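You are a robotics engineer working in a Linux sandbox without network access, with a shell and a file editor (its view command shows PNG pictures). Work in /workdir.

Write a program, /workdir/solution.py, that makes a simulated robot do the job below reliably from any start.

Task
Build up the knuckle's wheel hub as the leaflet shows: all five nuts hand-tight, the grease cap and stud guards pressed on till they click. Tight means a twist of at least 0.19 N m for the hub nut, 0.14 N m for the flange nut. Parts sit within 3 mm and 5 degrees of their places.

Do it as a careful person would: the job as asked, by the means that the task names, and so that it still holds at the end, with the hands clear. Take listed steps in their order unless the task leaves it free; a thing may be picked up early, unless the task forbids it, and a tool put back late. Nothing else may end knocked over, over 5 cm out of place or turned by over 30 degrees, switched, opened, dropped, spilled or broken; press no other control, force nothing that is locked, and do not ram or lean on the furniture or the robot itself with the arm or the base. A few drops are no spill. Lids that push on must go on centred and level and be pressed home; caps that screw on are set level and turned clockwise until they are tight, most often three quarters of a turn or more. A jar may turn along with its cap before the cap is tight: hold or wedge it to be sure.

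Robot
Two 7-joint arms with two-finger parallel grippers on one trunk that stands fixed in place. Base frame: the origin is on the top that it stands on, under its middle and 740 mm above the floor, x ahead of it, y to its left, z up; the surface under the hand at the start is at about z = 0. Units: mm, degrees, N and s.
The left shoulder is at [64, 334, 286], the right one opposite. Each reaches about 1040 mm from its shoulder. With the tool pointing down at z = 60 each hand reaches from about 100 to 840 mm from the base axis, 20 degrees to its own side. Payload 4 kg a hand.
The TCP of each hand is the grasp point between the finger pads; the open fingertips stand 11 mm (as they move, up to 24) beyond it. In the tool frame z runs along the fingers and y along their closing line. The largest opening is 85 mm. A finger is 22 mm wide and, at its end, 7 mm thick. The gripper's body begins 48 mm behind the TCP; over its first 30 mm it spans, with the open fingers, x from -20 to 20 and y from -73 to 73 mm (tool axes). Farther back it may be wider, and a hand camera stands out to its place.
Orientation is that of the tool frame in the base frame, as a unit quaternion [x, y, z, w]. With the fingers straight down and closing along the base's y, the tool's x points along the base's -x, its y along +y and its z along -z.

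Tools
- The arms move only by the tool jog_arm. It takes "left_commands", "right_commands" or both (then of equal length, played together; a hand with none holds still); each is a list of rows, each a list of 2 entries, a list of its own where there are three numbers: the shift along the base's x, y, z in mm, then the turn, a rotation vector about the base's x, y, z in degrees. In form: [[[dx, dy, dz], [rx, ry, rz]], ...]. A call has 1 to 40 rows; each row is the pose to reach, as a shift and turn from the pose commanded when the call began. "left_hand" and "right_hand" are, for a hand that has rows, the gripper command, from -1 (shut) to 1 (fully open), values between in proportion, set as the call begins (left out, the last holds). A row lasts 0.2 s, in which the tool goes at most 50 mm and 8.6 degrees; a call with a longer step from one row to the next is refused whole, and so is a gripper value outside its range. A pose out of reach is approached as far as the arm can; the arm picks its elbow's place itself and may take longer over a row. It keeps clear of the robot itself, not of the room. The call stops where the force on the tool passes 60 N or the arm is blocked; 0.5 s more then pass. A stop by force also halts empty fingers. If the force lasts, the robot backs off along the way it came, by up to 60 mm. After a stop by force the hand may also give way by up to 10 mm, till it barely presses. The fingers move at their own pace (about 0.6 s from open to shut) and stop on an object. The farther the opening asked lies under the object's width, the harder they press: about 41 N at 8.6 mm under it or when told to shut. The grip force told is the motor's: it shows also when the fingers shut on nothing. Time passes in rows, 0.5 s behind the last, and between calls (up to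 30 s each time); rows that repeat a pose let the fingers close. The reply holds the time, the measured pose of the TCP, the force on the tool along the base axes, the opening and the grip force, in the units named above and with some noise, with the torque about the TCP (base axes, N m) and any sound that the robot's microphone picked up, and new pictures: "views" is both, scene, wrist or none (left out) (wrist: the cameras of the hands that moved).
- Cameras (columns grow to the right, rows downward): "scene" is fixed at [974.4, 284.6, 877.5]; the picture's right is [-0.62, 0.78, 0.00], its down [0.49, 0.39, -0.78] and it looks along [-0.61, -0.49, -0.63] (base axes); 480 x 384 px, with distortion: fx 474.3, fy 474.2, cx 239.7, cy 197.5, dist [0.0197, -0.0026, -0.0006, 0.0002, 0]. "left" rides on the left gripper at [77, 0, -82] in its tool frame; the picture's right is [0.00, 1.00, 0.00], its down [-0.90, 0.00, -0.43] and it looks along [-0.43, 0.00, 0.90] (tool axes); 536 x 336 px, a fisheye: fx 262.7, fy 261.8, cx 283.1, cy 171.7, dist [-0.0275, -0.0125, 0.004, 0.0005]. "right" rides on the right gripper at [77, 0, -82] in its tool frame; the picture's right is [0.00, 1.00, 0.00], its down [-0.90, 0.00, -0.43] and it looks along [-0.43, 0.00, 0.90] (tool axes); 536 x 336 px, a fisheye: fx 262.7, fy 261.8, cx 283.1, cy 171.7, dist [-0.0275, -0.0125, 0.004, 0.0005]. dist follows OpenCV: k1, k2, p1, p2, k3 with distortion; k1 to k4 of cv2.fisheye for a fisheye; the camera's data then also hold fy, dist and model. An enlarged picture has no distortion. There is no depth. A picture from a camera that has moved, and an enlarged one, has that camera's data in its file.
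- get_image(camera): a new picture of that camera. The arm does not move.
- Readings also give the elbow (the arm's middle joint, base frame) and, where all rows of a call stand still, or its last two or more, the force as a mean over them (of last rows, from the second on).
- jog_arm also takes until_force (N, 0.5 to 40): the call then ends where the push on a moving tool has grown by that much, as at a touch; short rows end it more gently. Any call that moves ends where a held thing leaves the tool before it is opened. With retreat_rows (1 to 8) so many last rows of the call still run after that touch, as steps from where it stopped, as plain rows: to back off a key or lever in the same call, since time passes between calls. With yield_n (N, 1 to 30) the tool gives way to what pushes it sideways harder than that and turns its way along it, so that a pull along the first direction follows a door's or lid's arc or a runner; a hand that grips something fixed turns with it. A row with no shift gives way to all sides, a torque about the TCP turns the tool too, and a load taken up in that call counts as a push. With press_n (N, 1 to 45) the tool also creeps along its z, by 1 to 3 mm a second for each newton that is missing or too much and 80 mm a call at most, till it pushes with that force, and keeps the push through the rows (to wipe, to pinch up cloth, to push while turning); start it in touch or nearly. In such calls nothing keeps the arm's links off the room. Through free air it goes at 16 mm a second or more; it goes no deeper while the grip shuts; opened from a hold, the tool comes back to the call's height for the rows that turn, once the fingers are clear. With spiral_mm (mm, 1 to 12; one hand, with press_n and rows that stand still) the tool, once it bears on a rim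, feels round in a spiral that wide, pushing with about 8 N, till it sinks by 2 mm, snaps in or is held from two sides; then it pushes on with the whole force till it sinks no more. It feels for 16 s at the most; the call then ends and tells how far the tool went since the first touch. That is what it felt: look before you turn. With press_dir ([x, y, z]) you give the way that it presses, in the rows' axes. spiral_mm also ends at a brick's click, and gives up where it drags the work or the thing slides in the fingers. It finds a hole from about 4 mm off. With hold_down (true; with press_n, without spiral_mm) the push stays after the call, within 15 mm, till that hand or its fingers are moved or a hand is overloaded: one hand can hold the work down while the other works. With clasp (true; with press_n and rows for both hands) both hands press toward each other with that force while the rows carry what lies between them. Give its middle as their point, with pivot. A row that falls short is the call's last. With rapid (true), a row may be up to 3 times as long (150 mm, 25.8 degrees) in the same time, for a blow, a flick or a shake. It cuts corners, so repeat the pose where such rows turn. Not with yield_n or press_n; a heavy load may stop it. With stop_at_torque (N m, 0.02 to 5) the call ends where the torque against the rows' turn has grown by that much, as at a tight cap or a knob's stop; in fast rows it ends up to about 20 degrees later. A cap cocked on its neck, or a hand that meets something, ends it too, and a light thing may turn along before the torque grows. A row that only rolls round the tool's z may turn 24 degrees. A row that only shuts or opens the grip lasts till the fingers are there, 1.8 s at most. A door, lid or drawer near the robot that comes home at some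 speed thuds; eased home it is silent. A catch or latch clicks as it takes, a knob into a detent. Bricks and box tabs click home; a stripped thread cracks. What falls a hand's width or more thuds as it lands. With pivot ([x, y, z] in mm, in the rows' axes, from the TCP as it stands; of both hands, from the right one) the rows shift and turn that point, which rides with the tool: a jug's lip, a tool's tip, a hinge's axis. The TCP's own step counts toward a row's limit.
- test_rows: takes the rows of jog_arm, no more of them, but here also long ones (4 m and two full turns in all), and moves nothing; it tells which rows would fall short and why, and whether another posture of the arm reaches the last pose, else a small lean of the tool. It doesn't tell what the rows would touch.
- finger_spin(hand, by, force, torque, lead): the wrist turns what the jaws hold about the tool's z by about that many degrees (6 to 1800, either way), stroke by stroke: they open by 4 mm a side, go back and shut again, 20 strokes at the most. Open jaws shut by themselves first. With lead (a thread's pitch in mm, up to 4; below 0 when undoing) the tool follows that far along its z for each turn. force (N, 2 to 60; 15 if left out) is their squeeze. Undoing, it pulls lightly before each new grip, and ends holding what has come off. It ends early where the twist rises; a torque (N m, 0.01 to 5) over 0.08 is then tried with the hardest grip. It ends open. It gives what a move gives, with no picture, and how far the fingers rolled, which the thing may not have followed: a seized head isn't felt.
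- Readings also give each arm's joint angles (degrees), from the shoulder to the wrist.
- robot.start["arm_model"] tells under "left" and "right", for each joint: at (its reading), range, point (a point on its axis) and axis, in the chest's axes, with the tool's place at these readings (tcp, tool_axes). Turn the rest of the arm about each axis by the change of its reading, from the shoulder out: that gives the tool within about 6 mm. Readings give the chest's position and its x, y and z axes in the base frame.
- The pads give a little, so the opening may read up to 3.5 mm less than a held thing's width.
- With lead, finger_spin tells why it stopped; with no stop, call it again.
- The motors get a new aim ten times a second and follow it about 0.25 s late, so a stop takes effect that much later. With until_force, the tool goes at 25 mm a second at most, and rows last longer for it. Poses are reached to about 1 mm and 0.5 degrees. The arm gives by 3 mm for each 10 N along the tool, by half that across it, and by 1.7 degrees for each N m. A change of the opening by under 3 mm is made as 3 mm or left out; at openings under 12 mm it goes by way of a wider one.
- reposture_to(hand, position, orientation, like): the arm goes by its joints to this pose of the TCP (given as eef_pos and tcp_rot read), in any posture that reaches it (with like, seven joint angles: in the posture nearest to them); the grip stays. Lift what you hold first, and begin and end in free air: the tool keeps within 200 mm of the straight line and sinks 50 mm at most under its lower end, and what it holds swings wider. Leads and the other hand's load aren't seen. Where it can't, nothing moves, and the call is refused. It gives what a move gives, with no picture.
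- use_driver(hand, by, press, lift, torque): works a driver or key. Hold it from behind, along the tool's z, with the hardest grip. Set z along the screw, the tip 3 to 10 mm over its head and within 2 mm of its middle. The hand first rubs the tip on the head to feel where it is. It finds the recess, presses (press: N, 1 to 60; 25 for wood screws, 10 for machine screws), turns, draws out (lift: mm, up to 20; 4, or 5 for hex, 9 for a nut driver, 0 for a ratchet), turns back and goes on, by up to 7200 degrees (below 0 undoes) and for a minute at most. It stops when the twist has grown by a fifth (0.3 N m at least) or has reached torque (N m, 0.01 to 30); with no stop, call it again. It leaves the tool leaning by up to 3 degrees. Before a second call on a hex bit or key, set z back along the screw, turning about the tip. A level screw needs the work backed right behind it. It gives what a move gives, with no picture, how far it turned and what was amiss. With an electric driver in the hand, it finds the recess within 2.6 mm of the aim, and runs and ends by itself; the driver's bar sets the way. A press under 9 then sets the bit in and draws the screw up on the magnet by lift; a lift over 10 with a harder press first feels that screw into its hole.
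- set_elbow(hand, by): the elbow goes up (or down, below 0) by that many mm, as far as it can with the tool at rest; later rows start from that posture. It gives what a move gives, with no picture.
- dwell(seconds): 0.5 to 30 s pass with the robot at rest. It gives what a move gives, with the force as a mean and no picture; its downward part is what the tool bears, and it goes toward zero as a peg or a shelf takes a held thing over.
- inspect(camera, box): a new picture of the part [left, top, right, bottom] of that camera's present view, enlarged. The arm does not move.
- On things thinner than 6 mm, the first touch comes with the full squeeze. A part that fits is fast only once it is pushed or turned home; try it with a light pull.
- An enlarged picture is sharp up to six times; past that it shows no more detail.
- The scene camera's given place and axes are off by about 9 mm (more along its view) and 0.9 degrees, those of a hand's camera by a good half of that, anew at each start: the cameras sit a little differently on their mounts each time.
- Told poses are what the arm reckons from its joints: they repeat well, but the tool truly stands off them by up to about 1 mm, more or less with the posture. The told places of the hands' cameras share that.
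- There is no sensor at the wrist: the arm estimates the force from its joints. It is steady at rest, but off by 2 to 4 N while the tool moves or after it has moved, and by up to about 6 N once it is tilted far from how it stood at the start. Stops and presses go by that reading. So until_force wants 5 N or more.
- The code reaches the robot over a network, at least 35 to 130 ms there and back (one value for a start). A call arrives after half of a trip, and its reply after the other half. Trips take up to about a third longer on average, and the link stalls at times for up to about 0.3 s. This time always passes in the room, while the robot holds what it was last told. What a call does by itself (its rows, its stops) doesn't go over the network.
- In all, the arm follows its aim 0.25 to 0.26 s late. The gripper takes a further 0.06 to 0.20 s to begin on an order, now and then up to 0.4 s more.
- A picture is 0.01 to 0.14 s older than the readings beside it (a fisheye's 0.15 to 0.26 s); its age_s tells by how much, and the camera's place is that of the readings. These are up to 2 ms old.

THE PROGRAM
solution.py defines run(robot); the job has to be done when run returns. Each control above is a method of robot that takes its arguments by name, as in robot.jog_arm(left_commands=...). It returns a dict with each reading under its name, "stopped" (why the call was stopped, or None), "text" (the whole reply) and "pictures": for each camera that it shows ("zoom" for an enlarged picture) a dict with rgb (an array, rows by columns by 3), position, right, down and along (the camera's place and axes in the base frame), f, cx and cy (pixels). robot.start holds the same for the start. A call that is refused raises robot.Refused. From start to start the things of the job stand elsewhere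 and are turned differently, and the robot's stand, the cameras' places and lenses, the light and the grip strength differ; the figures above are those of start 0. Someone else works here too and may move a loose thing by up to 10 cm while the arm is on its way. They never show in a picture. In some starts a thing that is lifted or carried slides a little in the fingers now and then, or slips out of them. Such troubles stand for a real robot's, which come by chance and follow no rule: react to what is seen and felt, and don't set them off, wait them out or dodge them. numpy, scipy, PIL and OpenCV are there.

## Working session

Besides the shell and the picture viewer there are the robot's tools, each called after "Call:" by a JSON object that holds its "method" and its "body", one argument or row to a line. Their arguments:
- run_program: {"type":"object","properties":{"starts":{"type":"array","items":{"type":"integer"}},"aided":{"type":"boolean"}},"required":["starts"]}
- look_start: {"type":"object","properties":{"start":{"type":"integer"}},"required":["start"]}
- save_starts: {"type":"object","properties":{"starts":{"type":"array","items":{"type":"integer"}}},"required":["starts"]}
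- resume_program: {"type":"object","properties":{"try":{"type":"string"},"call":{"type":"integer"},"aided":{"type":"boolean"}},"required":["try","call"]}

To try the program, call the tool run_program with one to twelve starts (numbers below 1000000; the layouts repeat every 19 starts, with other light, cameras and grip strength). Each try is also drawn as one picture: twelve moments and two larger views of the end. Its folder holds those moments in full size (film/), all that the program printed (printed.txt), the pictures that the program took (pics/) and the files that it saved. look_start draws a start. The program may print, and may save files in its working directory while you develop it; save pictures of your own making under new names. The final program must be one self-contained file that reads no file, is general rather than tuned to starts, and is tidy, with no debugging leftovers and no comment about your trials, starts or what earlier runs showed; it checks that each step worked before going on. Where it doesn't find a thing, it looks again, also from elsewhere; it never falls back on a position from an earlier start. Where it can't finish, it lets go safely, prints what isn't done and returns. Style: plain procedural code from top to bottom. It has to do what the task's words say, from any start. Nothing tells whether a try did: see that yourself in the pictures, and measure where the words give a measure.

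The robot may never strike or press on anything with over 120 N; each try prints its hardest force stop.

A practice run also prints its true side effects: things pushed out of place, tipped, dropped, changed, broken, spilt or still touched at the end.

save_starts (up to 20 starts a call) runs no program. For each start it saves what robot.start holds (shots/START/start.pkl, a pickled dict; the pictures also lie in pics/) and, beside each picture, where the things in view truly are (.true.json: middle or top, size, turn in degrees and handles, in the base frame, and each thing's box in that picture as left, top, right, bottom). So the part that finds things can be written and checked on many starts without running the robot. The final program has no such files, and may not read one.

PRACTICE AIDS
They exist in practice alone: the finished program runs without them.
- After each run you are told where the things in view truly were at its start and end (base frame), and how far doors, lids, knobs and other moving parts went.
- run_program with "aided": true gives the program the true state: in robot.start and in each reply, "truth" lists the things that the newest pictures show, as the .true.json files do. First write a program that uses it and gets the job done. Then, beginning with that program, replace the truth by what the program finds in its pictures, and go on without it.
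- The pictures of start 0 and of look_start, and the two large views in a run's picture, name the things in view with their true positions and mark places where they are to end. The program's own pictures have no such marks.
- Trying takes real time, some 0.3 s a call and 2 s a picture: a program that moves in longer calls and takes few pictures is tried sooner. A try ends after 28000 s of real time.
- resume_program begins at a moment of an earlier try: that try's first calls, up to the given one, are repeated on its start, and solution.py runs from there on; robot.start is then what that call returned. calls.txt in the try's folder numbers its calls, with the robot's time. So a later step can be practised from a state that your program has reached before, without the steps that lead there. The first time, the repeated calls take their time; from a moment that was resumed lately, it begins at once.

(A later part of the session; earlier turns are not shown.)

```bash
cd /workdir; cat src/50_steps.py; cat /tmp/g.py
```

```text
# ---------------------------------------------------------------- the leaflet's steps

# The parts in their order, each with its seat in the knuckle's frame; the guards' seats turn with the hub.
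STEPS = ([('bush', upright(*at, 205)) for at in EARS]
         + [('sensor', frame([-41.4, 86.8, 237], turn(Z, 105) @ turn(Y, 30.5)) @ upright(0, 0, -19)),
            ('shield', upright(0, 0, 229, 90)), ('bearing', upright(0, 0, 207, 90))]
         + [('flange nut', upright(*at, 237.3)) for at in STUDS]
         + [('seal', upright(0, 0, 251)), ('hub', upright(0, 0, 212)), ('washer', upright(0, 0, 276)),
            ('hub nut', upright(0, 0, 279)), ('cap', upright(0, 0, 276))]
         + [('guard', upright(*at, 265.5)) for at in WHEEL_STUDS])
SUNK = {'bush': 20, 'sensor': 14, 'bearing': 25, 'hub': 48}
HOME = {'shield': 5, 'bearing': 5, 'hub': 5, 'guard': 5, 'washer': 10}  # how high a seated part can seem to stand
THREAD = 9.0
TORQUE = {'flange nut': 0.25, 'hub nut': 0.3}
CLICKING = ('cap', 'guard')


# ---------------------------------------------------------------- searching

# Places of the hand (x, y, z, turn, lean) from which its camera sees the whole bench.
SURVEY = [(480, -300, 400, 5, 5), (330, -560, 400, -40, 0), (400, -640, 400, -45, 0), (260, -770, 400, -65, 0),
          (190, -640, 400, -70, 0), (190, -270, 400, 100, 0), (180, -90, 400, 60, 0), (170, 130, 400, 75, 0),
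          (410, 110, 390, 52, 0), (430, -60, 400, 35, 0), (300, -90, 360, 80, 15)]


def survey_poses():
    return [frame([x, y, z], facing_down(yaw, lean)) for x, y, z, yaw, lean in SURVEY]


def side_poses(thing=None):
    """Poses that look at the bench from other sides, under the knuckle, and closely at a thing."""
    scene = surroundings()
    poses = [camera_pose(np.r_[at, 0], 470, facing_down(heading(at - world['knuckle'][:2, 3]), 15))
             for at in circle(100, 8, world['knuckle'][:2, 3])]
    poses += [frame([x, y, z], facing_down(yaw - 70, 10)) for x, y, z, yaw, _ in SURVEY]
    if thing:
        ray = Z if level_under(thing) == BORE_LEVEL else world['mount'][:3, 2]
        poses += [camera_pose(thing['pose'][:3, 3], 220, facing_down(yaw), ray) for yaw in range(-120, 180, 60)]
    return [pose for pose in poses if way_cost([pose] + arc(pose, perch(pose)), 85, scene) < 0.1]


def scan(pose):
    visit(pose)
    take_stock(look(box=[173, 0, 393, 210]))


def loose(kind):
    return [thing for thing in things if thing['kind'] == kind]


def missing(kind):
    """How many parts of this kind are neither fitted nor known to lie somewhere."""
    return sum(step[0] == kind for step in STEPS) - sum(part['kind'] == kind for part in things + fitted)


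def seconded(kind, pose, first, other):
    """A part seen in the first view, moved along that line of sight to where the other view shows it; and how well it agrees."""
    shape = SHAPES[kind]
    ray = placed(pose, shape['middle']) - first['pose'][:3, 3]
    pose = sweep(other, shape, pose, np.outer(np.arange(-0.12, 0.12, 0.002), ray), other['blocked'], keep=1)[0][0]
    scores = []
    for view in (other, first, other):
        pose, agreement = fit(view, shape, pose, [1, 1, 1, 2, 2, 2], view['blocked'], 2.0)
        scores.append(agreement * min(1, share_in_sight(view, shape, pose, view['blocked']) / 0.7))
    return dict(kind=kind, pose=pose, score=min(scores[1:]), sharpness=0.0)


def search_knuckle(kind):
    """Seeks a part that has fallen on the knuckle. It has to show from two sides, and lie outside all that is fitted."""
    shape, ground, views = SHAPES[kind], placed(world['knuckle'], 235 * Z), []
    for yaw in (20, -100, 140):
        visit(camera_pose(ground, 315, facing_down(yaw), (-0.22, 0, 0.975)))
        view = look(ground + disc(125, 25))
        other_colour = cv2.dilate(colours(view)[shape['colour']].astype(np.uint8), np.ones((13, 13))) == 0
        twins = [shape_mask(view, shape, part['pose']) for part in fitted if part['kind'] == kind]
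        view['blocked'] = np.any([view['fingers'], other_colour, *twins], 0)
        views.append(view)
    for view in views:
        poses = [pose for up in (0, 30)[:1 + (kind not in LARGE)] for pose in rummage(view, shape, ground + up * Z, 100, view['blocked'])]
        found = [seconded(kind, pose, view, other) for pose in poses for other in views if other is not view]
        found = [thing for thing in found if thing['score'] > 0.42 and sum(overlap(thing, part) for part in fitted) < 0.2]
        if found:
            thing = max(found, key=lambda thing: thing['score'])
            lowest = placed(thing['pose'], shape['hull'])[:, 2].min()
            return things.append(dict(thing, outlet=max(30, 300 - lowest) * Z))


def search_bench(kind, poses):
    """Looks from these poses, outward from where the last trouble was, till no part of this kind is missing."""
    for pose in sorted(poses, key=lambda pose: gap(pose, world['trouble'])[0]):
        if missing(kind) > 0:
            scan(pose)


def search(kind):
    search_bench(kind, survey_poses())
    if missing(kind) > 0 and world['visited']:
        search_knuckle(kind)
    if missing(kind) > 0:
        search_bench(kind, side_poses())


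def surround(kind, pose, margin):
    """Points round a part, for framing a picture."""
    hull = SHAPES[kind]['hull']
    hull = placed(pose, hull[np.hypot(hull[:, 0], hull[:, 1]) < 70])
    return np.vstack([hull + margin * side for side in (X, Y, -X, -Y)])


def bore_is_open(view, pose):
    """Whether the dark gap between the hub and the spindle shows where the washer would cover it."""
    shade = np.where(shape_mask(view, SPINDLE, upright(*pose[:2, 3]), 0), np.nan, view['tone'].mean(2))
    inner, outer = (lookup(shade, project(view, placed(pose, np.c_[circle(radius, 90), np.full(90, 1.5)])), np.nan)
                    for radius in (10.3, 14))
    return np.nanmedian(outer) - np.nanmedian(inner) > 0.6


def on_seat(kind, seat):
    """Looks at a seat. Gives the pose of the part that stands on or over it, or None."""
    shape = dict(SHAPES[kind], sunk=SUNK.get(kind, -1))
    eye = camera_pose(placed(seat, shape['middle']), 200, facing_down(0, 10))
    visit(shifted(eye, max(0.0, 345 - eye[2, 3]) * Z))
    view = look(surround(kind, seat, 25))
    shifts = np.vstack([grid([0, 0], 1.5, 0.75) + height * Z for height in np.arange(-3, 28, 0.75)]) @ seat[:3, :3].T
    twists = range(-30, 30, 6) if kind in NUTS else range(-45, 45, 3) if kind == 'hub' else (0,)
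    spins = grid([0, 0], 12, 4) if kind in ('shield', 'seal', 'cap', 'sensor') else np.outer(twists, seat[:3, 2])
    guesses = [seat] + sweep(view, shape, seat, shifts, view['fingers'], spins, 60)[0][::10]
    fits = [fit(view, shape, guess, [1, 1, 2, 2, 2, 4], view['fingers'], 1.5) for guess in guesses]
    pose, agreement = max(fits, key=lambda result: result[1])
    world['agreement'] = agreement
    least = 0.42 if kind in LARGE + ('flange nut', 'washer') else 0.5
    return None if agreement < least or kind == 'washer' and bore_is_open(view, pose) else pose


# ---------------------------------------------------------------- taking a part and setting it down

def holds(kind=None, held=None):
    """Whether the fingers are shut on something, and as wide apart as such a part needs."""
    if reading('gripper_force') <= 3:
        act('dwell', seconds=1)
    narrow = 1.5 if kind in (None, 'bush', 'sensor', 'shield') else min(30, 0.7 * span(kind, held) - 1)
    return reading('gripper_force') > 3 and narrow < reading('opening') < (span(kind, held) + 4 if kind else 85)


def release():
    set_jaws(span(*world['held']) + 8)
    world['held'] = None


def opening_for(thing, way):
    return span(thing['kind'], np.linalg.inv(way[0]) @ thing['pose']) + 10


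def about_pads(kind, rotation):
    """A rotation about the middle of the finger pads, in the tool's frame."""
    pads = (tip_reach(GRIPS[kind][2]) - 11) * Z
    return frame(pads, rotation) @ frame(-pads)


def squared_up(kind, held):
    """How a part sits once the shutting fingers have turned it square to them and pushed it to their middle."""
    axis = held[:3, 2]
    held = about_pads(kind, tipping(axis, axis * (Y if abs(axis[1]) > 0.7 else X + Z))) @ held
    return shifted(held, -placed(held, SHAPES[kind]['middle'])[1] * Y * (kind != 'shield'))


def grip(thing, way):
    """Goes gently down the last of a way, shuts the fingers on the thing and lifts it a little.
    Gives its pose in the tool's frame."""
    kind, grasp = thing['kind'], way[0]
    forget(thing)
    if follow(way[:index_at(way, 18)][::-1] + [grasp], until_force=14):
        raise RuntimeError(f'the fingers touched something at the {kind}')
    if kind == 'washer' and level_under(thing) != REST_LEVEL:
        follow([tool()] * 4, press_n=8, press_dir=[0, 0, -1])  # it is only caught with the fingertips on its ground
    set_jaws(0)
    held = squared_up(kind, np.linalg.inv(tool()) @ thing['pose'])
    held[1, 3] = squared_up(kind, np.linalg.inv(grasp) @ thing['pose'])[1, 3]
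    if not holds(kind, held):
        set_jaws(opening_for(thing, way))
        raise RuntimeError(f'the {kind} is not in the fingers')
    world['held'] = kind, held
    arrive(way[1:4], within=5)
    return held


def pick(thing, seat, way):
    """Takes a thing, after a close look at it on the way down. Gives its pose in the tool's frame."""
    kind, first = thing['kind'], way[0]
    world['tried'].append(first)
    enter(way, index_at(way, 75), opening_for(thing, way), within=5)
    if 'outlet' not in thing:
        thing['sharpness'] = 0.0
        take_stock(look(surround(kind, thing['pose'], 45)))
    if not any(thing is other for other in loose(kind)):
        raise RuntimeError(f'the {kind} is no longer where it was')
    way = plan_pick(thing, seat, lambda grasp: max(gap(grasp, first)) < 22)
    if way is None:
        raise RuntimeError(f'the {kind} does not lie as it seemed')
    world['way'], near = way, index_at(way, 18)
    arrive(way[near:max(near + 1, len(way) - len(ahead(way, tool())))][::-1], within=1.0)
    return in_hand(kind, grip(thing, way))


def fit_held(view, kind, guess):
    """The held part's pose near a guess, and how well it agrees with the view."""
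    shape, axes = SHAPES[kind], view['tool'][:3, :3]
    shifts = grid([0, 0], 9, 0.75)[:, [0, 2, 1]] @ axes.T
    twists = range(-30, 30, 10) if kind in NUTS else (0,)
    spins = [tilt * axes[:, 1] + twist * guess[:3, 2] for tilt in range(-15, 16, 3) for twist in twists]
    starts = [guess] + sweep(view, shape, guess, shifts, view['fingers'], spins)[0][::5]
    fits = [fit(view, shape, start, [2, 0.3, 1.5, 0.5, 3, 3], view['fingers'], 1.5, axes) for start in starts]
    return max(fits, key=lambda result: result[1] - 0.01 * gap(result[0], guess)[0])


def in_hand(kind, held):
    """Where the part truly sits in the hand. Its distance from the camera is believed only if clearly changed."""
    shape, hand = SHAPES[kind], tool()
    if not holds(kind, held):
        raise RuntimeError(f'the {kind} has slipped out')
    view = look(surround(kind, hand @ held, 14))
    pose, agreement = fit_held(view, kind, hand @ held)
    swung = [about_pads(kind, turn(Y, swing)) @ held for swing in (20, -20, 40, -40, 60, -60) if agreement < 0.4]
    drooped = [about_pads(kind, turn(X, droop)) @ held for droop in range(-10, 11, 2) if kind == 'shield' and agreement < 0.65]
    for guess in swung + drooped + [end_for_end(shape, held)] * (kind == 'guard'):
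        other = fit_held(view, kind, hand @ guess)
        if other[1] > max(0.4, agreement + 0.05):
            pose, agreement = other
    ray = placed(pose, shape['middle']) - view['pose'][:3, 3]
    ray /= np.linalg.norm(ray)
    doubt = np.clip((placed(pose, shape['middle']) - placed(hand @ held, shape['middle'])) @ ray, -1.2, 1.2)
    world['agreement'] = agreement
    if agreement < 0.27:
        raise RuntimeError(f'the {kind} does not sit in the fingers as it should')
    world['held'] = kind, np.linalg.inv(hand) @ shifted(pose, -doubt * ray)
    return world['held'][1]


def carry(kind, held, way, goal):
    """Takes the held part to a pose on another way."""
    route = plan_carry(kind, held, ahead(world['way'], tool()), goal)
    world['way'] = route + ahead(way, goal)
    arrive(route, within=5)
    world['way'] = way


def set_down(kind, held):
    """Lays the held part on a free spot of the bench."""
    way = plan_set_down(kind, held)
    if way is None:
        raise LookupError(f'there is no room to set the {kind} down')
    carry(kind, held, way, way[3])
    follow(line(way[3], shifted(way[0], -2 * Z), 4), until_force=8)
    things.append(dict(kind=kind, pose=tool() @ held, score=1.3, sharpness=0.0))
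    release()


def untried(grasp):
    return sum(max(gap(grasp, other)) < 10 for other in world['tried']) < 2


def plan_for(hand, thing, limit, ignored=()):
    world['hand'] = hand
    way = plan_pick(thing, None, untried, limit, ignored)
    world['hand'] = 'right'
    return way


# Each of the next four helps with a thing that the right hand cannot grasp well, and gives whether it did anything.

def study(thing):
    """Takes two better looks at a thing that has only been seen from afar."""
    if thing.get('studied') or thing['sharpness'] > 1 / 260:
        return False
    thing.update(studied=True, sharpness=0.0)
    for pose in sorted(side_poses(thing), key=lambda pose: gap(pose, thing['pose'])[0])[:2]:
        scan(pose)
    return True


def pass_across(thing, limit):
    """Has the left arm move a thing to a free spot."""
    way = plan_for('left', thing, limit)
    if way:
        world['tried'].append(way[0])
        change_hand('left')
        enter(way, index_at(way, 18), opening_for(thing, way), within=1.0)
        set_down(thing['kind'], grip(thing, way))
    return way is not None


def fish_out(thing):
    """Moves a bush that lies in the holder's bore to a free spot."""
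    sunk = thing['kind'] == 'bush' and level_under(thing) == BORE_LEVEL
    way = next((way for way in ways_to_pinch(thing) if untried(way[0])), None) if sunk else None
    if way is None:
        return False
    world['tried'].append(way[0])
    thing['studied'] = False
    enter(way, 8, PINCH, within=0.8)
    down = (way[0] - way[1])[:3, 3] / 2
    follow(way[7::-1] + [shifted(way[0], 2 * down)], until_force=6)
    if (way[0] - tool())[:3, 3] @ down > 1.5:
        follow([tool()] * 2, press_n=8, spiral_mm=2.5, press_dir=down.tolist())
    set_jaws(0)
    if not holds():
        raise RuntimeError('the bush is not in the fingers')
    forget(thing)
    world['held'] = 'bush', np.linalg.inv(way[0]) @ thing['pose']
    arrive(way[2:10], within=5)
    set_down(*world['held'])
    return True


def clear_round(thing, limit):
    """Moves aside a part that keeps the hands from a thing."""
    others = [other for other in things if other is not thing and other['kind'] in GRIPS]
    blocked_way = plan_for('right', thing, limit, others) or plan_for('left', thing, limit, others)
    for other in others if blocked_way else ():
        points = low_to_high(placed(other['pose'], SHAPES[other['kind']]['skin']))
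        room = min(hand_room(pose, opening_for(thing, blocked_way), points) for pose in blocked_way)
        way = plan_pick(other, None, untried, limit) if room < 2 else None
        if way:
            set_down(other['kind'], pick(other, None, way))
            return True
    return False


def fetch(kind, seat):
    """Picks up a part of this kind, and gives its pose in the tool's frame; or makes one easier to grasp."""
    search(kind)
    if not loose(kind):
        raise LookupError(f'no {kind} is to be seen')
    choice = sorted(loose(kind), key=lambda thing: ('outlet' not in thing, -thing['pose'][2, 2].round(1)))
    for limit in (EASY, AWKWARD):
        for thing in choice:
            way = plan_pick(thing, seat, untried, AWKWARD if 'outlet' in thing else limit)
            if way:
                return pick(thing, seat, way)
        if any(study(thing) or fish_out(thing) or pass_across(thing, limit) or clear_round(thing, limit) for thing in choice):
            return None
    for thing in choice:
        forget(thing)
    raise LookupError(f'there is no way to grasp the {kind}')


# ---------------------------------------------------------------- fitting a part

def standing(seat, pose):
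    """How far a part stands above its seat and beside it, and by how much it is tilted."""
    offset = placed(np.linalg.inv(seat), pose[:3, 3])
    return offset[2], np.hypot(*offset[:2]), angle_between(seat[:3, 2], pose[:3, 2])


def insert(kind, seat, held):
    """Lowers the held part from over its seat, feeling for the hole where it catches, and always with a nut.
    The shield would jam on the studs under that push, so it is lifted instead and tried a little aside."""
    axis = seat[:3, 2]
    aims = [(0, 0), *circle(1.5, 3), *circle(1.5, 3, first=60), *circle(3, 6)] if kind == 'shield' else [(0, 0)] * 3
    for aim in aims:
        held = in_hand(kind, held)
        hover = seat @ upright(*aim, hover_height(seat)) @ np.linalg.inv(held)
        if gap(tool(), hover)[1] > 25:
            raise RuntimeError(f'the {kind} has turned in the fingers')
        arrive(line(tool(), hover, 15) + [hover], within=1.0)
        for feel in (True, False)[kind == 'shield':]:
            goal = max(shortfall(kind, held), THREAD * (kind in NUTS))
            follow(line(tool(), shifted(tool(), (goal - 3 - standing(seat, tool() @ held)[0]) * axis), 4), until_force=10)
            held = in_hand(kind, held)
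            low = standing(seat, tool() @ held)[0] < goal + (2 if kind in NUTS + ('seal', 'sensor') else 5)
            if world['clicked'] and kind in CLICKING or low and not (feel and kind in NUTS):
                return
            if feel:
                follow([tool()] * 2, press_n=12, spiral_mm=4, press_dir=(-axis).tolist())
        arrive(line(tool(), shifted(tool(), (hover_height(seat) - standing(seat, tool() @ held)[0]) * axis), 15), within=5)
    raise RuntimeError(f'the {kind} does not go onto its seat')


def place(kind, seat, held):
    """Puts the held part on its seat, or on the bench if it needs another grasp for that."""
    way, seat, _ = way_in(kind, seat, held, surroundings(), arm_terms(tool())[5])
    if way is None:
        return set_down(kind, held)
    world['visited'] = True
    carry(kind, held, way, seat @ upright(0, 0, hover_height(seat)) @ np.linalg.inv(held))
    world['clicked'] = False
    insert(kind, seat, held)
    if kind in CLICKING:
        follow([tool()] * 10, press_n=28, press_dir=(-seat[:3, 2]).tolist())
    release()


def tighten(kind, pose):
    """Takes a nut on its thread straight from above, and runs it down till it is hand-tight."""
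    width = GRIPS[kind][2] + 9
    way = way_in(kind, pose, np.linalg.inv(frame([0, 0, 5.5 + tip_reach(width)], FLIP)), surroundings())[0]
    if way is None:
        raise RuntimeError(f'the hand cannot get at the {kind}')
    enter(way, 1, width, within=1.0)
    if follow(line(way[1], way[0], 4), until_force=12):
        raise RuntimeError(f'the fingers touched something at the {kind}')
    for _ in range(5):
        if act('finger_spin', hand='right', by=1080, lead=1.5, torque=TORQUE[kind])['stopped']:
            break
    world['tight'] = 'torque asked for' in readings['text']
    lifted = shifted(tool(), 15 * Z)  # the wrist may be wound by more than half a turn; its own angle tells the way back
    arrive([lifted] + line(lifted, lifted @ upright(0, 0, 0, reading('joint angles')[6])), within=5)


def advance(kind, seat):
    """Takes a step of the leaflet one stage further, by what is seen on the seat. Gives the part's pose once it is home."""
    pose = on_seat(kind, seat) if world['visited'] else None
    if pose is not None:
        height, beside, tilt = standing(seat, pose)
        fast = world['tight'] if kind in NUTS else world['clicked'] or kind not in CLICKING
        in_line = beside < 6 and tilt < max(4, 280 / SHAPES[kind]['size'].max())
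        if in_line:
            pose = frame(placed(seat, height * Z), tipping(pose[:3, 2], seat[:3, 2]) @ pose[:3, :3])
        if in_line and fast and height < HOME.get(kind, 3.8):
            return pose
        if in_line and kind in NUTS and height < THREAD + 3.5:
            return tighten(kind, pose)
        things[:] = [thing for thing in things if 'outlet' not in thing]
        things.append(dict(kind=kind, pose=pose, outlet=max(30, hover_height(seat) - height) * seat[:3, 2],
                           score=1.3, sharpness=0.0))
    held = fetch(kind, seat)
    return None if held is None else place(kind, seat, held)


def recover():
    """Gets the hand empty, and the right one to a perch."""
    if world['held'] and holds():
        set_down(*world['held'])
    world['held'] = None
    change_hand('right')
    leave()


def install(kind, seat):
    """Does one step of the leaflet, going on from whatever goes wrong."""
    world.update(visited=False, clicked=False, tight=False, tried=[], held=None, fallen=None, spare=SPARE)
    dead_ends = 0
    for _ in range(26):
        try:
            recover()
            pose = advance(kind, seat)
        except (RuntimeError, LookupError, world['robot'].Refused) as trouble:
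            print(f'Going on after trouble with the {kind}: {trouble}')
            world.update(trouble=tool(), fallen=kind)
            if isinstance(trouble, LookupError):
                dead_ends += 1
                world['spare'] = 0.0
            if dead_ends > 3:
                break
            continue
        if pose is not None:
            twist = heading((seat[:3, :3].T @ pose[:3, :3])[:, 0]) if kind in ('hub',) + NUTS else 0.0
            fitted.append(dict(kind=kind, pose=seat @ upright(0, 0, 0, twist)))
            return
    raise RuntimeError(f'the {kind} could not be fitted')


def seat_of(kind, seat):
    """A step's seat in the base frame. The hub is looked at once more before the cap hides its middle."""
    hub = next((part for part in fitted if part['kind'] == 'hub'), None)
    if kind == 'cap':
        pose = on_seat('hub', hub['pose'])
        if pose is not None:
            hub['pose'] = upright(*hub['pose'][:3, 3], heading(pose[:3, 0]))
    if kind == 'guard':
        return upright(*hub['pose'][:2, 3], 0, heading(hub['pose'][:3, 0])) @ seat
    return world['knuckle'] @ seat


def prepare(robot):
    axes = Rot.from_matrix(np.array([[0, 1, 0], [-0.9033, 0, -0.429], [-0.429, 0, 0.9033]]).T).as_matrix()
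    world.update(mount=frame([77, 0, -82], axes), lens=robot.start['pictures']['right'])
    world['hand'] = 'left'
    reposture(parking())
    world['hand'] = 'right'
    reposture(frame([310, -255, 470], facing_down(0)))
    world['trouble'] = tool()
    learn_wood(find_knuckle())
    for pose in survey_poses():
        scan(pose)
exec(open('/workdir/dev/core.py').read())
import collections
def load_cp(run,k=99):
    s=pickle.load(open(f'/workdir/runs/{run}/cp{k:02d}.pkl','rb')); world.update(s['world']); things[:]=s['things']; fitted[:]=s['fitted']; world['tried']=[]; world['held']=None
def from_views(run,n):
    v=[v for v in pickle.load(open(f'/workdir/runs/{run}/views.pkl','rb')) if v['n']<=n and len(v['fits'])>5][-1]
    things[:]=[dict(kind=k,pose=p,score=1.5,sharpness=0) for k,p,_ in v['fits']]
def desc(way,t):
    if way is None: return None
    h=np.linalg.inv(t['pose'])@way[0]
    return 'slant %.0f head %.0f pads %s cant %.0f n%d lift %.0f'%(angle_between(way[0][:3,2],-Z),heading(-way[0][:3,2]),placed(h,12*Z).round(),np.degrees(np.arcsin(h[2,1])),len(way),gap(way[0],way[3])[0])
def why(t,hand,ign=(),ends=False):
    world['hand']=hand; sc=surroundings(t,*ign); c=collections.Counter(); kind=t['kind']; w=GRIPS[kind][2]+10; best=[]
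    for cost,g in grasps_of(t):
        if joints_for(g)[1]<4: c['joints']+=1; continue
        held=np.linalg.inv(g)@t['pose']; w=span(kind,held)+10
        if ends!=(abs(held[1,2])>.7): continue
        own=low_to_high(placed(t['pose'],SHAPES[kind]['skin']))
        if hand_room(g,w,own)<=.3: c['own']+=1; continue
        hr=hand_room(g,w,sc['points']); ar=arm_room(g,sc,None)
        if hr<1: c['hand']+=1; continue
        if ar<1: c['arm']+=1; continue
        way,tc=way_out(g,kind,held,sc,30) if c['ok']<5 else (1,0)
        pass
        c['way' if way is None else 'ok']+=1; best.append((round(float(hr),1),round(float(ar),1),round(float(cost),1),round(angle_between(g[:3,2],-Z)),round(heading(-g[:3,2])),way is not None))
    print(hand,dict(c),sorted(best,reverse=True)[:4]); world['hand']='right'
def at(P,hand='right'): readings.update({hand+'_eef_pos':P[:3,3],hand+'_tcp_rot':Rot.from_matrix(P[:3,:3]).as_quat()})
def best_views(run,n,spot,k=1,lo=0):
    out=[]
    for e in pickle.load(open(f'/workdir/runs/{run}/views.pkl','rb')):
        if not lo<=e['n']<=n: continue
        P=e['tool']@e['mount']; l=placed(np.linalg.inv(P),np.array(spot,float)); u=e['centre']+e['f']*l[:2]/l[2]
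        if l[2]>0 and u.min()>30 and u.max()<500: out.append((-e['f']/l[2],e['n'],u))
    return sorted(out,key=lambda o:o[0])[:k]
def crop_at(run,n,u,scale,mm=70,size=330,items=()):
    v=RV(run,n); im=overlay(v,items); r=int(scale*mm)
    return cv2.resize(cv2.getRectSubPix(im,(2*r,2*r),(float(u[0]),float(u[1]))),(size,size),interpolation=cv2.INTER_CUBIC)
CASES=[(98,'sensor',325,380,(215,-65,14)),(99,'flange nut',500,600,(301,-50,9)),(99,'washer',780,852,(314,14,28)),(102,'bush',200,316,(374,-167,8)),(108,'sensor',165,215,(348,-8,8)),(112,'bush',130,171,(362,39,9)),(133,'sensor',250,366,(225,-262,18)),(133,'flange nut',600,714,(190,-164,7)),(133,'guard',1440,1940,(299,-165,9))]
TOPS=[(101,'shield',3,442,565,(279,-334,246)),(100,'bearing',4,354,476,(310,-372,255)),(105,'bearing',4,289,411,(328,-372,255)),(99,'seal',9,618,746,(314,-368,235)),(112,'flange nut',8,1085,1198,(350,-230,244)),(112,'guard',17,1890,2100,(280,-270,278)),(102,'sensor',2,409,525,(273,-208,242))]
```

```bash
cd /workdir; cat src/00_head.py src/02_frames.py src/05_shapes.py src/10_motion.py src/60_run.py
```

```text
import re
from itertools import product

import cv2
import numpy as np
from scipy.ndimage import binary_erosion
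from scipy.optimize import least_squares
from scipy.spatial import cKDTree
from scipy.spatial.distance import cdist
from scipy.spatial.transform import Rotation as Rot

X, Y, Z = np.eye(3)
FLIP = np.diag([1.0, -1.0, -1.0])

SHOULDER = {'left': np.array([60.0, 330.0, 285.7]), 'right': np.array([60.0, -330.0, 285.7])}
INWARD = {'left': -1, 'right': 1}
UPPER_ARM, FOREARM, WRIST_TO_TCP = 420.8, 314.4, 309.5
PERCH_HEIGHT = 454.0  # of the wrist over the shoulder
JOINT_LIMITS = np.array([175, 126, 175, 145, 175, 117, 175])

SPARE = 4.0  # kept free round the hand's body and the arm, unless nothing else helps
EASY, AWKWARD = 4.5, 30.0  # limits for the cost of a grasp

world = {'hand': 'right', 'spare': SPARE, 'held': None, 'fallen': None, 'way': []}
readings = {}
things = []
fitted = []

# ---------------------------------------------------------------- frames

def turn(axis, degrees):
    """Rotation matrix about an axis."""
    axis = np.asarray(axis, float)
    return Rot.from_rotvec(axis / np.linalg.norm(axis) * degrees, degrees=True).as_matrix()


def frame(place=(0, 0, 0), axes=np.eye(3)):
    pose = np.eye(4)
    pose[:3, :3], pose[:3, 3] = axes, place
    return pose


def upright(x, y, z=0.0, yaw=0.0):
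    return frame([x, y, z], turn(Z, yaw))


def facing_down(yaw, lean=0.0):
    """Tool axes with the camera toward yaw and the wrist leaning that way by lean."""
    return turn(Z, yaw) @ turn(Y, lean) @ FLIP


def shifted(pose, shift):
    return frame(pose[:3, 3] + shift, pose[:3, :3])


def placed(pose, points):
    return np.asarray(points, float) @ pose[:3, :3].T + pose[:3, 3]


def wrapped(degrees, period=360.0):
    return (degrees + period / 2) % period - period / 2


def heading(vector):
    return np.degrees(np.arctan2(vector[1], vector[0]))


def angle_between(a, b):
    return np.degrees(np.arctan2(np.linalg.norm(np.cross(a, b)), np.dot(a, b)))


def tipping(start, end):
    """The shortest rotation that takes one direction into another."""
    axis = np.cross(start, end)
    if np.linalg.norm(axis) < 1e-9:
        axis = np.cross(start, X if abs(start[0]) < 0.9 else Y)
    return turn(axis, angle_between(start, end))


def gap(a, b):
    """Distance and angle between two poses."""
    return np.linalg.norm(a[:3, 3] - b[:3, 3]), np.degrees(Rot.from_matrix(a[:3, :3].T @ b[:3, :3]).magnitude())


# ---------------------------------------------------------------- shapes

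def lathe(profile, at=(0, 0)):
    """A round piece from (radius, height) pairs, bottom to top."""
    radii, heights = np.array(profile, float).T
    return dict(at=np.array(at, float), radii=radii, heights=heights)


def rod(radius, low, high, at=(0, 0)):
    return lathe([(radius, low), (radius, high)], at)


def prism(corners, low, high):
    """An upright piece over the convex hull of the corners."""
    corners = cv2.convexHull(np.array(corners, np.float32))[:, 0].astype(float)
    sides = np.roll(corners, -1, 0) - corners
    normals = sides[:, ::-1] * [1, -1] / np.linalg.norm(sides, axis=1)[:, None]
    return dict(corners=corners, normals=normals, limits=(normals * corners).sum(1), heights=np.array([low, high], float))


def block(x0, x1, y0, y1, low, high):
    return prism([(x0, y0), (x1, y0), (x1, y1), (x0, y1)], low, high)


def circle(radius, count, at=(0, 0), first=0.0, span=None):
    angles = np.radians(first + (np.arange(count) * 360 / count if span is None else np.linspace(0, span, count)))
    return np.array(at) + radius * np.stack([np.cos(angles), np.sin(angles)], 1)


def four(x, y):
    return [(x, y), (-x, y), (-x, -y), (x, -y)]


def within(piece, points):
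    z = points[..., 2]
    hit = (z >= piece['heights'][0]) & (z <= piece['heights'][-1])
    flat = points[hit][:, :2]
    if 'radii' in piece:
        hit[hit] = np.hypot(*(flat - piece['at']).T) <= np.interp(z[hit], piece['heights'], piece['radii'])
    else:
        hit[hit] = (flat @ piece['normals'].T <= piece['limits']).all(1)
    return hit


def solid_at(shape, points):
    hit = np.any([within(piece, points) for piece in shape['pieces']], 0)
    for hole in shape['holes']:
        hit[hit] = ~within(hole, points[hit])
    return hit


def lumps_of(piece):
    """A piece as convex lumps, each given by its corners."""
    if 'radii' not in piece:
        return [np.array([(*c, z) for z in piece['heights'] for c in piece['corners']])]
    rims = [[(*c, z) for c in circle(r, 24, piece['at'])] for r, z in zip(piece['radii'], piece['heights'])]
    return [np.array(a + b) for a, b in zip(rims, rims[1:]) if a[0][2] < b[0][2]]


def lines_of(piece, spacing):
    """Points on the rims and corners of a piece, each with its tangent."""
    rows = []
    if 'radii' in piece:
        for radius, z in zip(piece['radii'], piece['heights']):
            rows += [(*(piece['at'] + radius * c), z, -c[1], c[0], 0)
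                     for c in circle(1, max(16, int(2 * np.pi * radius / spacing)), first=z)]
        return np.array(rows)
    low, high = piece['heights']
    for k, (a, b) in enumerate(zip(piece['corners'], np.roll(piece['corners'], -1, 0))):
        length = np.linalg.norm(b - a)
        count = max(1, round(length / spacing))
        rows += [(*(a + (b - a) * (i + 0.5) / count), z, *((b - a) / length), 0) for i in range(count) for z in (low, high)]
        if piece['normals'][k] @ piece['normals'][k - 1] < 0.8:
            rows += [(*a, z, 0, 0, 1) for z in np.arange(low + spacing / 2, high, spacing)]
    return np.array(rows)


def make_shape(pieces, holes=(), spacing=1.0, **facts):
    """A solid with its creases, and a cloud of points that fills it."""
    shape = dict(pieces=pieces, holes=holes, spacing=spacing, **facts)
    lines = np.vstack([lines_of(piece, spacing) for piece in [*pieces, *holes]])
    points, tangents = lines[:, :3], lines[:, 3:]
    across = np.cross(tangents, np.where(np.abs(tangents[:, 2:]) > 0.9, X, Z))
    ring = circle(1, 24, first=7.5)
    around = ring[:, :1, None] * across + ring[:, 1:, None] * np.cross(tangents, across)
    full = solid_at(shape, points + 0.15 * around)
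    share = full.mean(0)
    crease = (share > 0.1) & (share < 0.9) & ((np.abs(share - 0.5) > 0.06) | (points[:, 2] == shape.get('seam')))
    outward = (around * ~full[..., None]).sum(0)[crease]
    shape['creases'] = points[crease], tangents[crease], outward / np.linalg.norm(outward, axis=1)[:, None]
    shape['lumps'] = [lump for piece in pieces for lump in lumps_of(piece)]
    shape['hull'] = np.vstack(shape['lumps'])
    low, high = shape['hull'].min(0), shape['hull'].max(0)
    cell = np.minimum(np.minimum(4.0, 2 * spacing), (high - low) / 10)
    lattice = np.stack(np.meshgrid(*[np.arange(a + c / 2, b, c) for a, b, c in zip(low, high, cell)]), -1)
    inside = solid_at(shape, lattice)
    shape['filling'] = lattice[inside]
    skin = np.vstack([shape['creases'][0], lattice[inside & ~binary_erosion(inside)]])
    shape['skin'] = skin[np.unique(np.round(skin / (1.5 * spacing + 0.5)), axis=0, return_index=True)[1]]
    shape['painted'] = shape['filling'][shape['filling'][:, 2] > shape.get('bare', 0)]
    shape['middle'], shape['size'] = (low + high) / 2, high - low
    return shape


def edges_from(shape, eye):
    """The creases and outlines that an eye (in the shape's frame) sees, as points and tangents."""
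    points, tangents, outward = ([part] for part in shape['creases'])
    for piece in shape['pieces']:
        if 'radii' not in piece:
            continue
        toward = eye[:2] - piece['at']
        for k in np.flatnonzero(np.diff(piece['radii']) == 0):
            radius = piece['radii'][k]
            z = np.arange(piece['heights'][k] + shape['spacing'] / 2, piece['heights'][k + 1], shape['spacing'])
            if radius >= np.linalg.norm(toward):
                continue
            spread = np.degrees(np.arccos(radius / np.linalg.norm(toward)))
            for side in circle(1, 2, first=heading(toward) - spread, span=2 * spread):
                points.append(np.c_[np.tile(piece['at'] + radius * side, (len(z), 1)), z])
                tangents.append(np.tile(Z, (len(z), 1)))
                outward.append(np.tile([*side, 0], (len(z), 1)))
    points, tangents, outward = np.vstack(points), np.vstack(tangents), np.vstack(outward)
    rays = (eye - points) / np.linalg.norm(eye - points, axis=1)[:, None]
    steps = np.r_[np.geomspace(0.3, 10, 16), np.arange(13, 0.8 * np.linalg.norm(shape['size']), 3)]
    seen = ~solid_at(shape, points + 0.12 * outward + steps[:, None, None] * rays).any(0)
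    seen &= (np.abs((rays * tangents).sum(1)) < 0.97) & (points[:, 2] >= shape.get('sunk', -1))
    return points[seen], tangents[seen]


# ---------------------------------------------------------------- moving the working arm

def act(control, **arguments):
    reply = getattr(world['robot'], control)(**arguments)
    readings.update(reply)
    for sound in re.findall('snap|click|pop', ' '.join(re.findall('heard:.*', reply['text']))):
        world['clicked'] = sound != 'pop'
    return reply


def reading(name):
    return readings[world['hand'] + '_' + name]


def tool():
    return frame(reading('eef_pos'), Rot.from_quat(reading('tcp_rot')).as_matrix())


def shoulder():
    return SHOULDER[world['hand']]


def wrist_of(pose):
    return pose[:3, 3] - WRIST_TO_TCP * pose[:3, 2]


def elbow_of(pose):
    """Where the elbow is when it is up."""
    reach = wrist_of(pose) - shoulder()
    length = min(np.linalg.norm(reach), UPPER_ARM + FOREARM - 1)
    lift = np.degrees(np.arccos((UPPER_ARM ** 2 + length ** 2 - FOREARM ** 2) / (2 * UPPER_ARM * length)))
    return shoulder() + UPPER_ARM * turn(np.cross(reach, Z), lift) @ reach / np.linalg.norm(reach)


def joints_for(pose):
    """Joint angles with the elbow up, and the least room to a joint limit in degrees."""
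    side = INWARD[world['hand']]
    reach = wrist_of(pose) - shoulder()
    if not 200 < np.linalg.norm(reach) < UPPER_ARM + FOREARM - 12:
        return None, -90.0
    upper = elbow_of(pose) - shoulder()
    swing, bend = heading(reach), angle_between(upper, reach - upper)
    pitch = angle_between(Z, reach) - angle_between(upper, reach)
    rest = (turn(Z, swing) @ turn(Y, pitch + bend)).T @ pose[:3, :3] @ turn(Z, 180)
    twist = wrapped(heading(rest[:, 2]), 180.0)
    rest = turn(Z, -twist) @ rest
    nod = np.degrees(np.arctan2(rest[0, 2], rest[2, 2]))
    roll = heading((turn(Y, -nod) @ rest)[:, 0])
    angles = np.array([side * swing, pitch, 0, bend, -side * twist, nod, -side * roll])
    return angles, min(np.min(JOINT_LIMITS - np.abs(angles)), nod - 12)


def arm_terms(pose):
    """A pose as the arm sees it: swing, reach and height of the wrist, lean and roll of the tool."""
    reach = wrist_of(pose) - shoulder()
    swing = heading(reach)
    axes = turn(Z, -swing) @ pose[:3, :3]
    lean = tipping(-Z, axes[:, 2])
    return np.array([swing, np.hypot(*reach[:2]), reach[2], *Rot.from_matrix(lean).as_rotvec()[:2],
                     heading((lean.T @ axes)[:, 0])])


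def pose_from(terms):
    axes = turn(Z, terms[0]) @ Rot.from_rotvec([terms[3], terms[4], 0]).as_matrix() @ facing_down(terms[5])
    wrist = shoulder() + turn(Z, terms[0]) @ [terms[1], 0, terms[2]]
    return frame(wrist + WRIST_TO_TCP * axes[:, 2], axes)


def perch(pose):
    """The upright pose above everything from which the tool comes down to this one."""
    swing, reach, _, _, _, roll = arm_terms(pose)
    side = INWARD[world['hand']]
    return pose_from([side * min(side * swing, 66), np.clip(reach, 250, 470), PERCH_HEIGHT, 0, 0, np.clip(roll, -160, 160)])


def parking():
    return pose_from([-55 * INWARD[world['hand']], 265, PERCH_HEIGHT, 0, 0, 0])


def line(start, end, step=40.0):
    """Poses along the straight way from start to end."""
    distance, angle = gap(start, end)
    count = int(max(1, np.ceil(distance / step), np.ceil(angle / 7)))
    spin = Rot.from_matrix(end[:3, :3] @ start[:3, :3].T).as_rotvec()
    return [frame(start[:3, 3] + (end[:3, 3] - start[:3, 3]) * k / count,
                  Rot.from_rotvec(spin * k / count).as_matrix() @ start[:3, :3]) for k in range(1, count + 1)]


def arc(start, end, step=40.0, straight=False):
    """Poses round the shoulder, or straight, from start to end; the last joint never passes its limit."""
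    a, b = arm_terms(start), arm_terms(end)
    count = len(line(start, end, step))
    while True:
        poses = [start] + [pose_from(a + (b - a) * k / count) for k in range(1, count + 1)]
        if straight:
            poses = [frame(at, pose[:3, :3]) for at, pose in zip(np.linspace(start[:3, 3], end[:3, 3], count + 1), poses)]
        excess = (np.array([gap(p, q) for p, q in zip(poses, poses[1:])]) / [1.1 * step, 7.7]).max()
        if excess <= 1:
            return poses[1:]
        count = int(np.ceil(count * excess))


def rows_for(start, poses):
    return [[(pose[:3, 3] - start[:3, 3]).tolist(),
             Rot.from_matrix(pose[:3, :3] @ start[:3, :3].T).as_rotvec(degrees=True).tolist()] for pose in poses]


def follow(poses, width=None, **options):
    """Takes the tool through the poses, with the jaws at that width. Gives why it stopped, or None."""
    if width is not None:
        options[world['hand'] + '_hand'] = float(np.clip(width / 42.5 - 1, -1, 1))
    start = tool()
    poses = line(start, poses[0]) + list(poses[1:])
    for first in range(0, len(poses), 40):
        part = poses[first:first + 40]
        if act('jog_arm', **{world['hand'] + '_commands': rows_for(start, part)}, **options)['stopped']:
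            break
        start = part[-1]
    return readings['stopped']


def arrive(poses, width=None, within=1.5):
    """Follows a way through free air, and makes sure that the tool got to its end. Turning the tool makes
    the elbow sag, so the way is taken in legs, with the elbow raised again before each."""
    turned = np.cumsum([gap(a, b)[1] for a, b in zip([tool()] + poses, poses)])
    legs = (turned / (turned[-1] + 1) * np.ceil((turned[-1] + 1) / 50)).astype(int)
    for leg in np.unique(legs):
        if np.linalg.norm(reading('elbow') - elbow_of(tool())) > 70:
            act('set_elbow', hand=world['hand'], by=200)
        stopped = follow([pose for pose, number in zip(poses, legs) if number == leg], width)
        if stopped:
            break
    for _ in range(2):
        distance, angle = gap(tool(), poses[-1])
        if stopped or distance > 25 or max(distance, 2 * angle) < within:
            break
        stopped = follow(poses[-1:] * 2)
    if stopped or gap(tool(), poses[-1])[0] > 6:
        raise RuntimeError(stopped or 'the hand fell short of its aim')


def set_jaws(width):
    follow([tool()], width)


def reposture(pose):
    act('reposture_to', hand=world['hand'], position=pose[:3, 3].tolist(),
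        orientation=Rot.from_matrix(pose[:3, :3]).as_quat().tolist(), like=joints_for(pose)[0].tolist())


def ahead(way, pose):
    """The rest of a way, from its pose nearest to this one."""
    return way[int(np.argmin([sum(gap(pose, other)) for other in way])):]


def index_at(way, distance):
    """The first pose of a way that lies so far from its low end."""
    return next(k for k, pose in enumerate(way) if gap(pose, way[0])[0] > distance)


def leave():
    """Goes back up the way by which the tool came down. A way runs from its low end to a perch."""
    rest = ahead(world['way'], tool())[1:] if world['way'] else []
    if rest:
        arrive(rest, within=5)


def swing_to(pose):
    """Goes to another perch. Long swings go by the joints, which keeps the elbow up."""
    leave()
    start, end = arm_terms(tool()), arm_terms(pose)
    count = int(abs(end[0] - start[0]) / 65) + 1
    if abs(end[0] - start[0]) > 25 or abs(reading('joint angles')[2]) > 12:
        for k in range(1, count + 1):
            reposture(pose_from(start + (end - start) * k / count))
    if max(gap(tool(), pose)) > 3:
        arrive(arc(tool(), pose), within=5)


def change_hand(hand):
    """Parks the working arm, and goes on with this one."""
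    if hand != world['hand']:
        swing_to(parking())
        world['hand'] = hand
        world['way'] = []


def enter(way, end=0, width=None, within=1.5):
    """Comes down a way as far as its pose with that index."""
    swing_to(way[-1])
    world['way'] = way
    arrive(way[end:][::-1], width, within)


def visit(pose):
    """Goes to a pose high over the bench."""
    enter([pose] + arc(pose, perch(pose)), within=5)


def let_go():
    """Leaves the hands empty and clear."""
    try:
        recover()
    except (RuntimeError, LookupError, world['robot'].Refused) as trouble:
        print(f'The hand could not be put away: {trouble}')
        if world['held']:
            release()


def run(robot):
    world['robot'] = robot
    readings.update(robot.start)
    try:
        prepare(robot)
        for kind, seat in STEPS:
            install(kind, seat_of(kind, seat))
        print('The hub is built up.')
    except (RuntimeError, robot.Refused) as trouble:
        print(f'Giving up, as {trouble}. Not fitted:', ', '.join(kind for kind, _ in STEPS[len(fitted):]))
    let_go()
```

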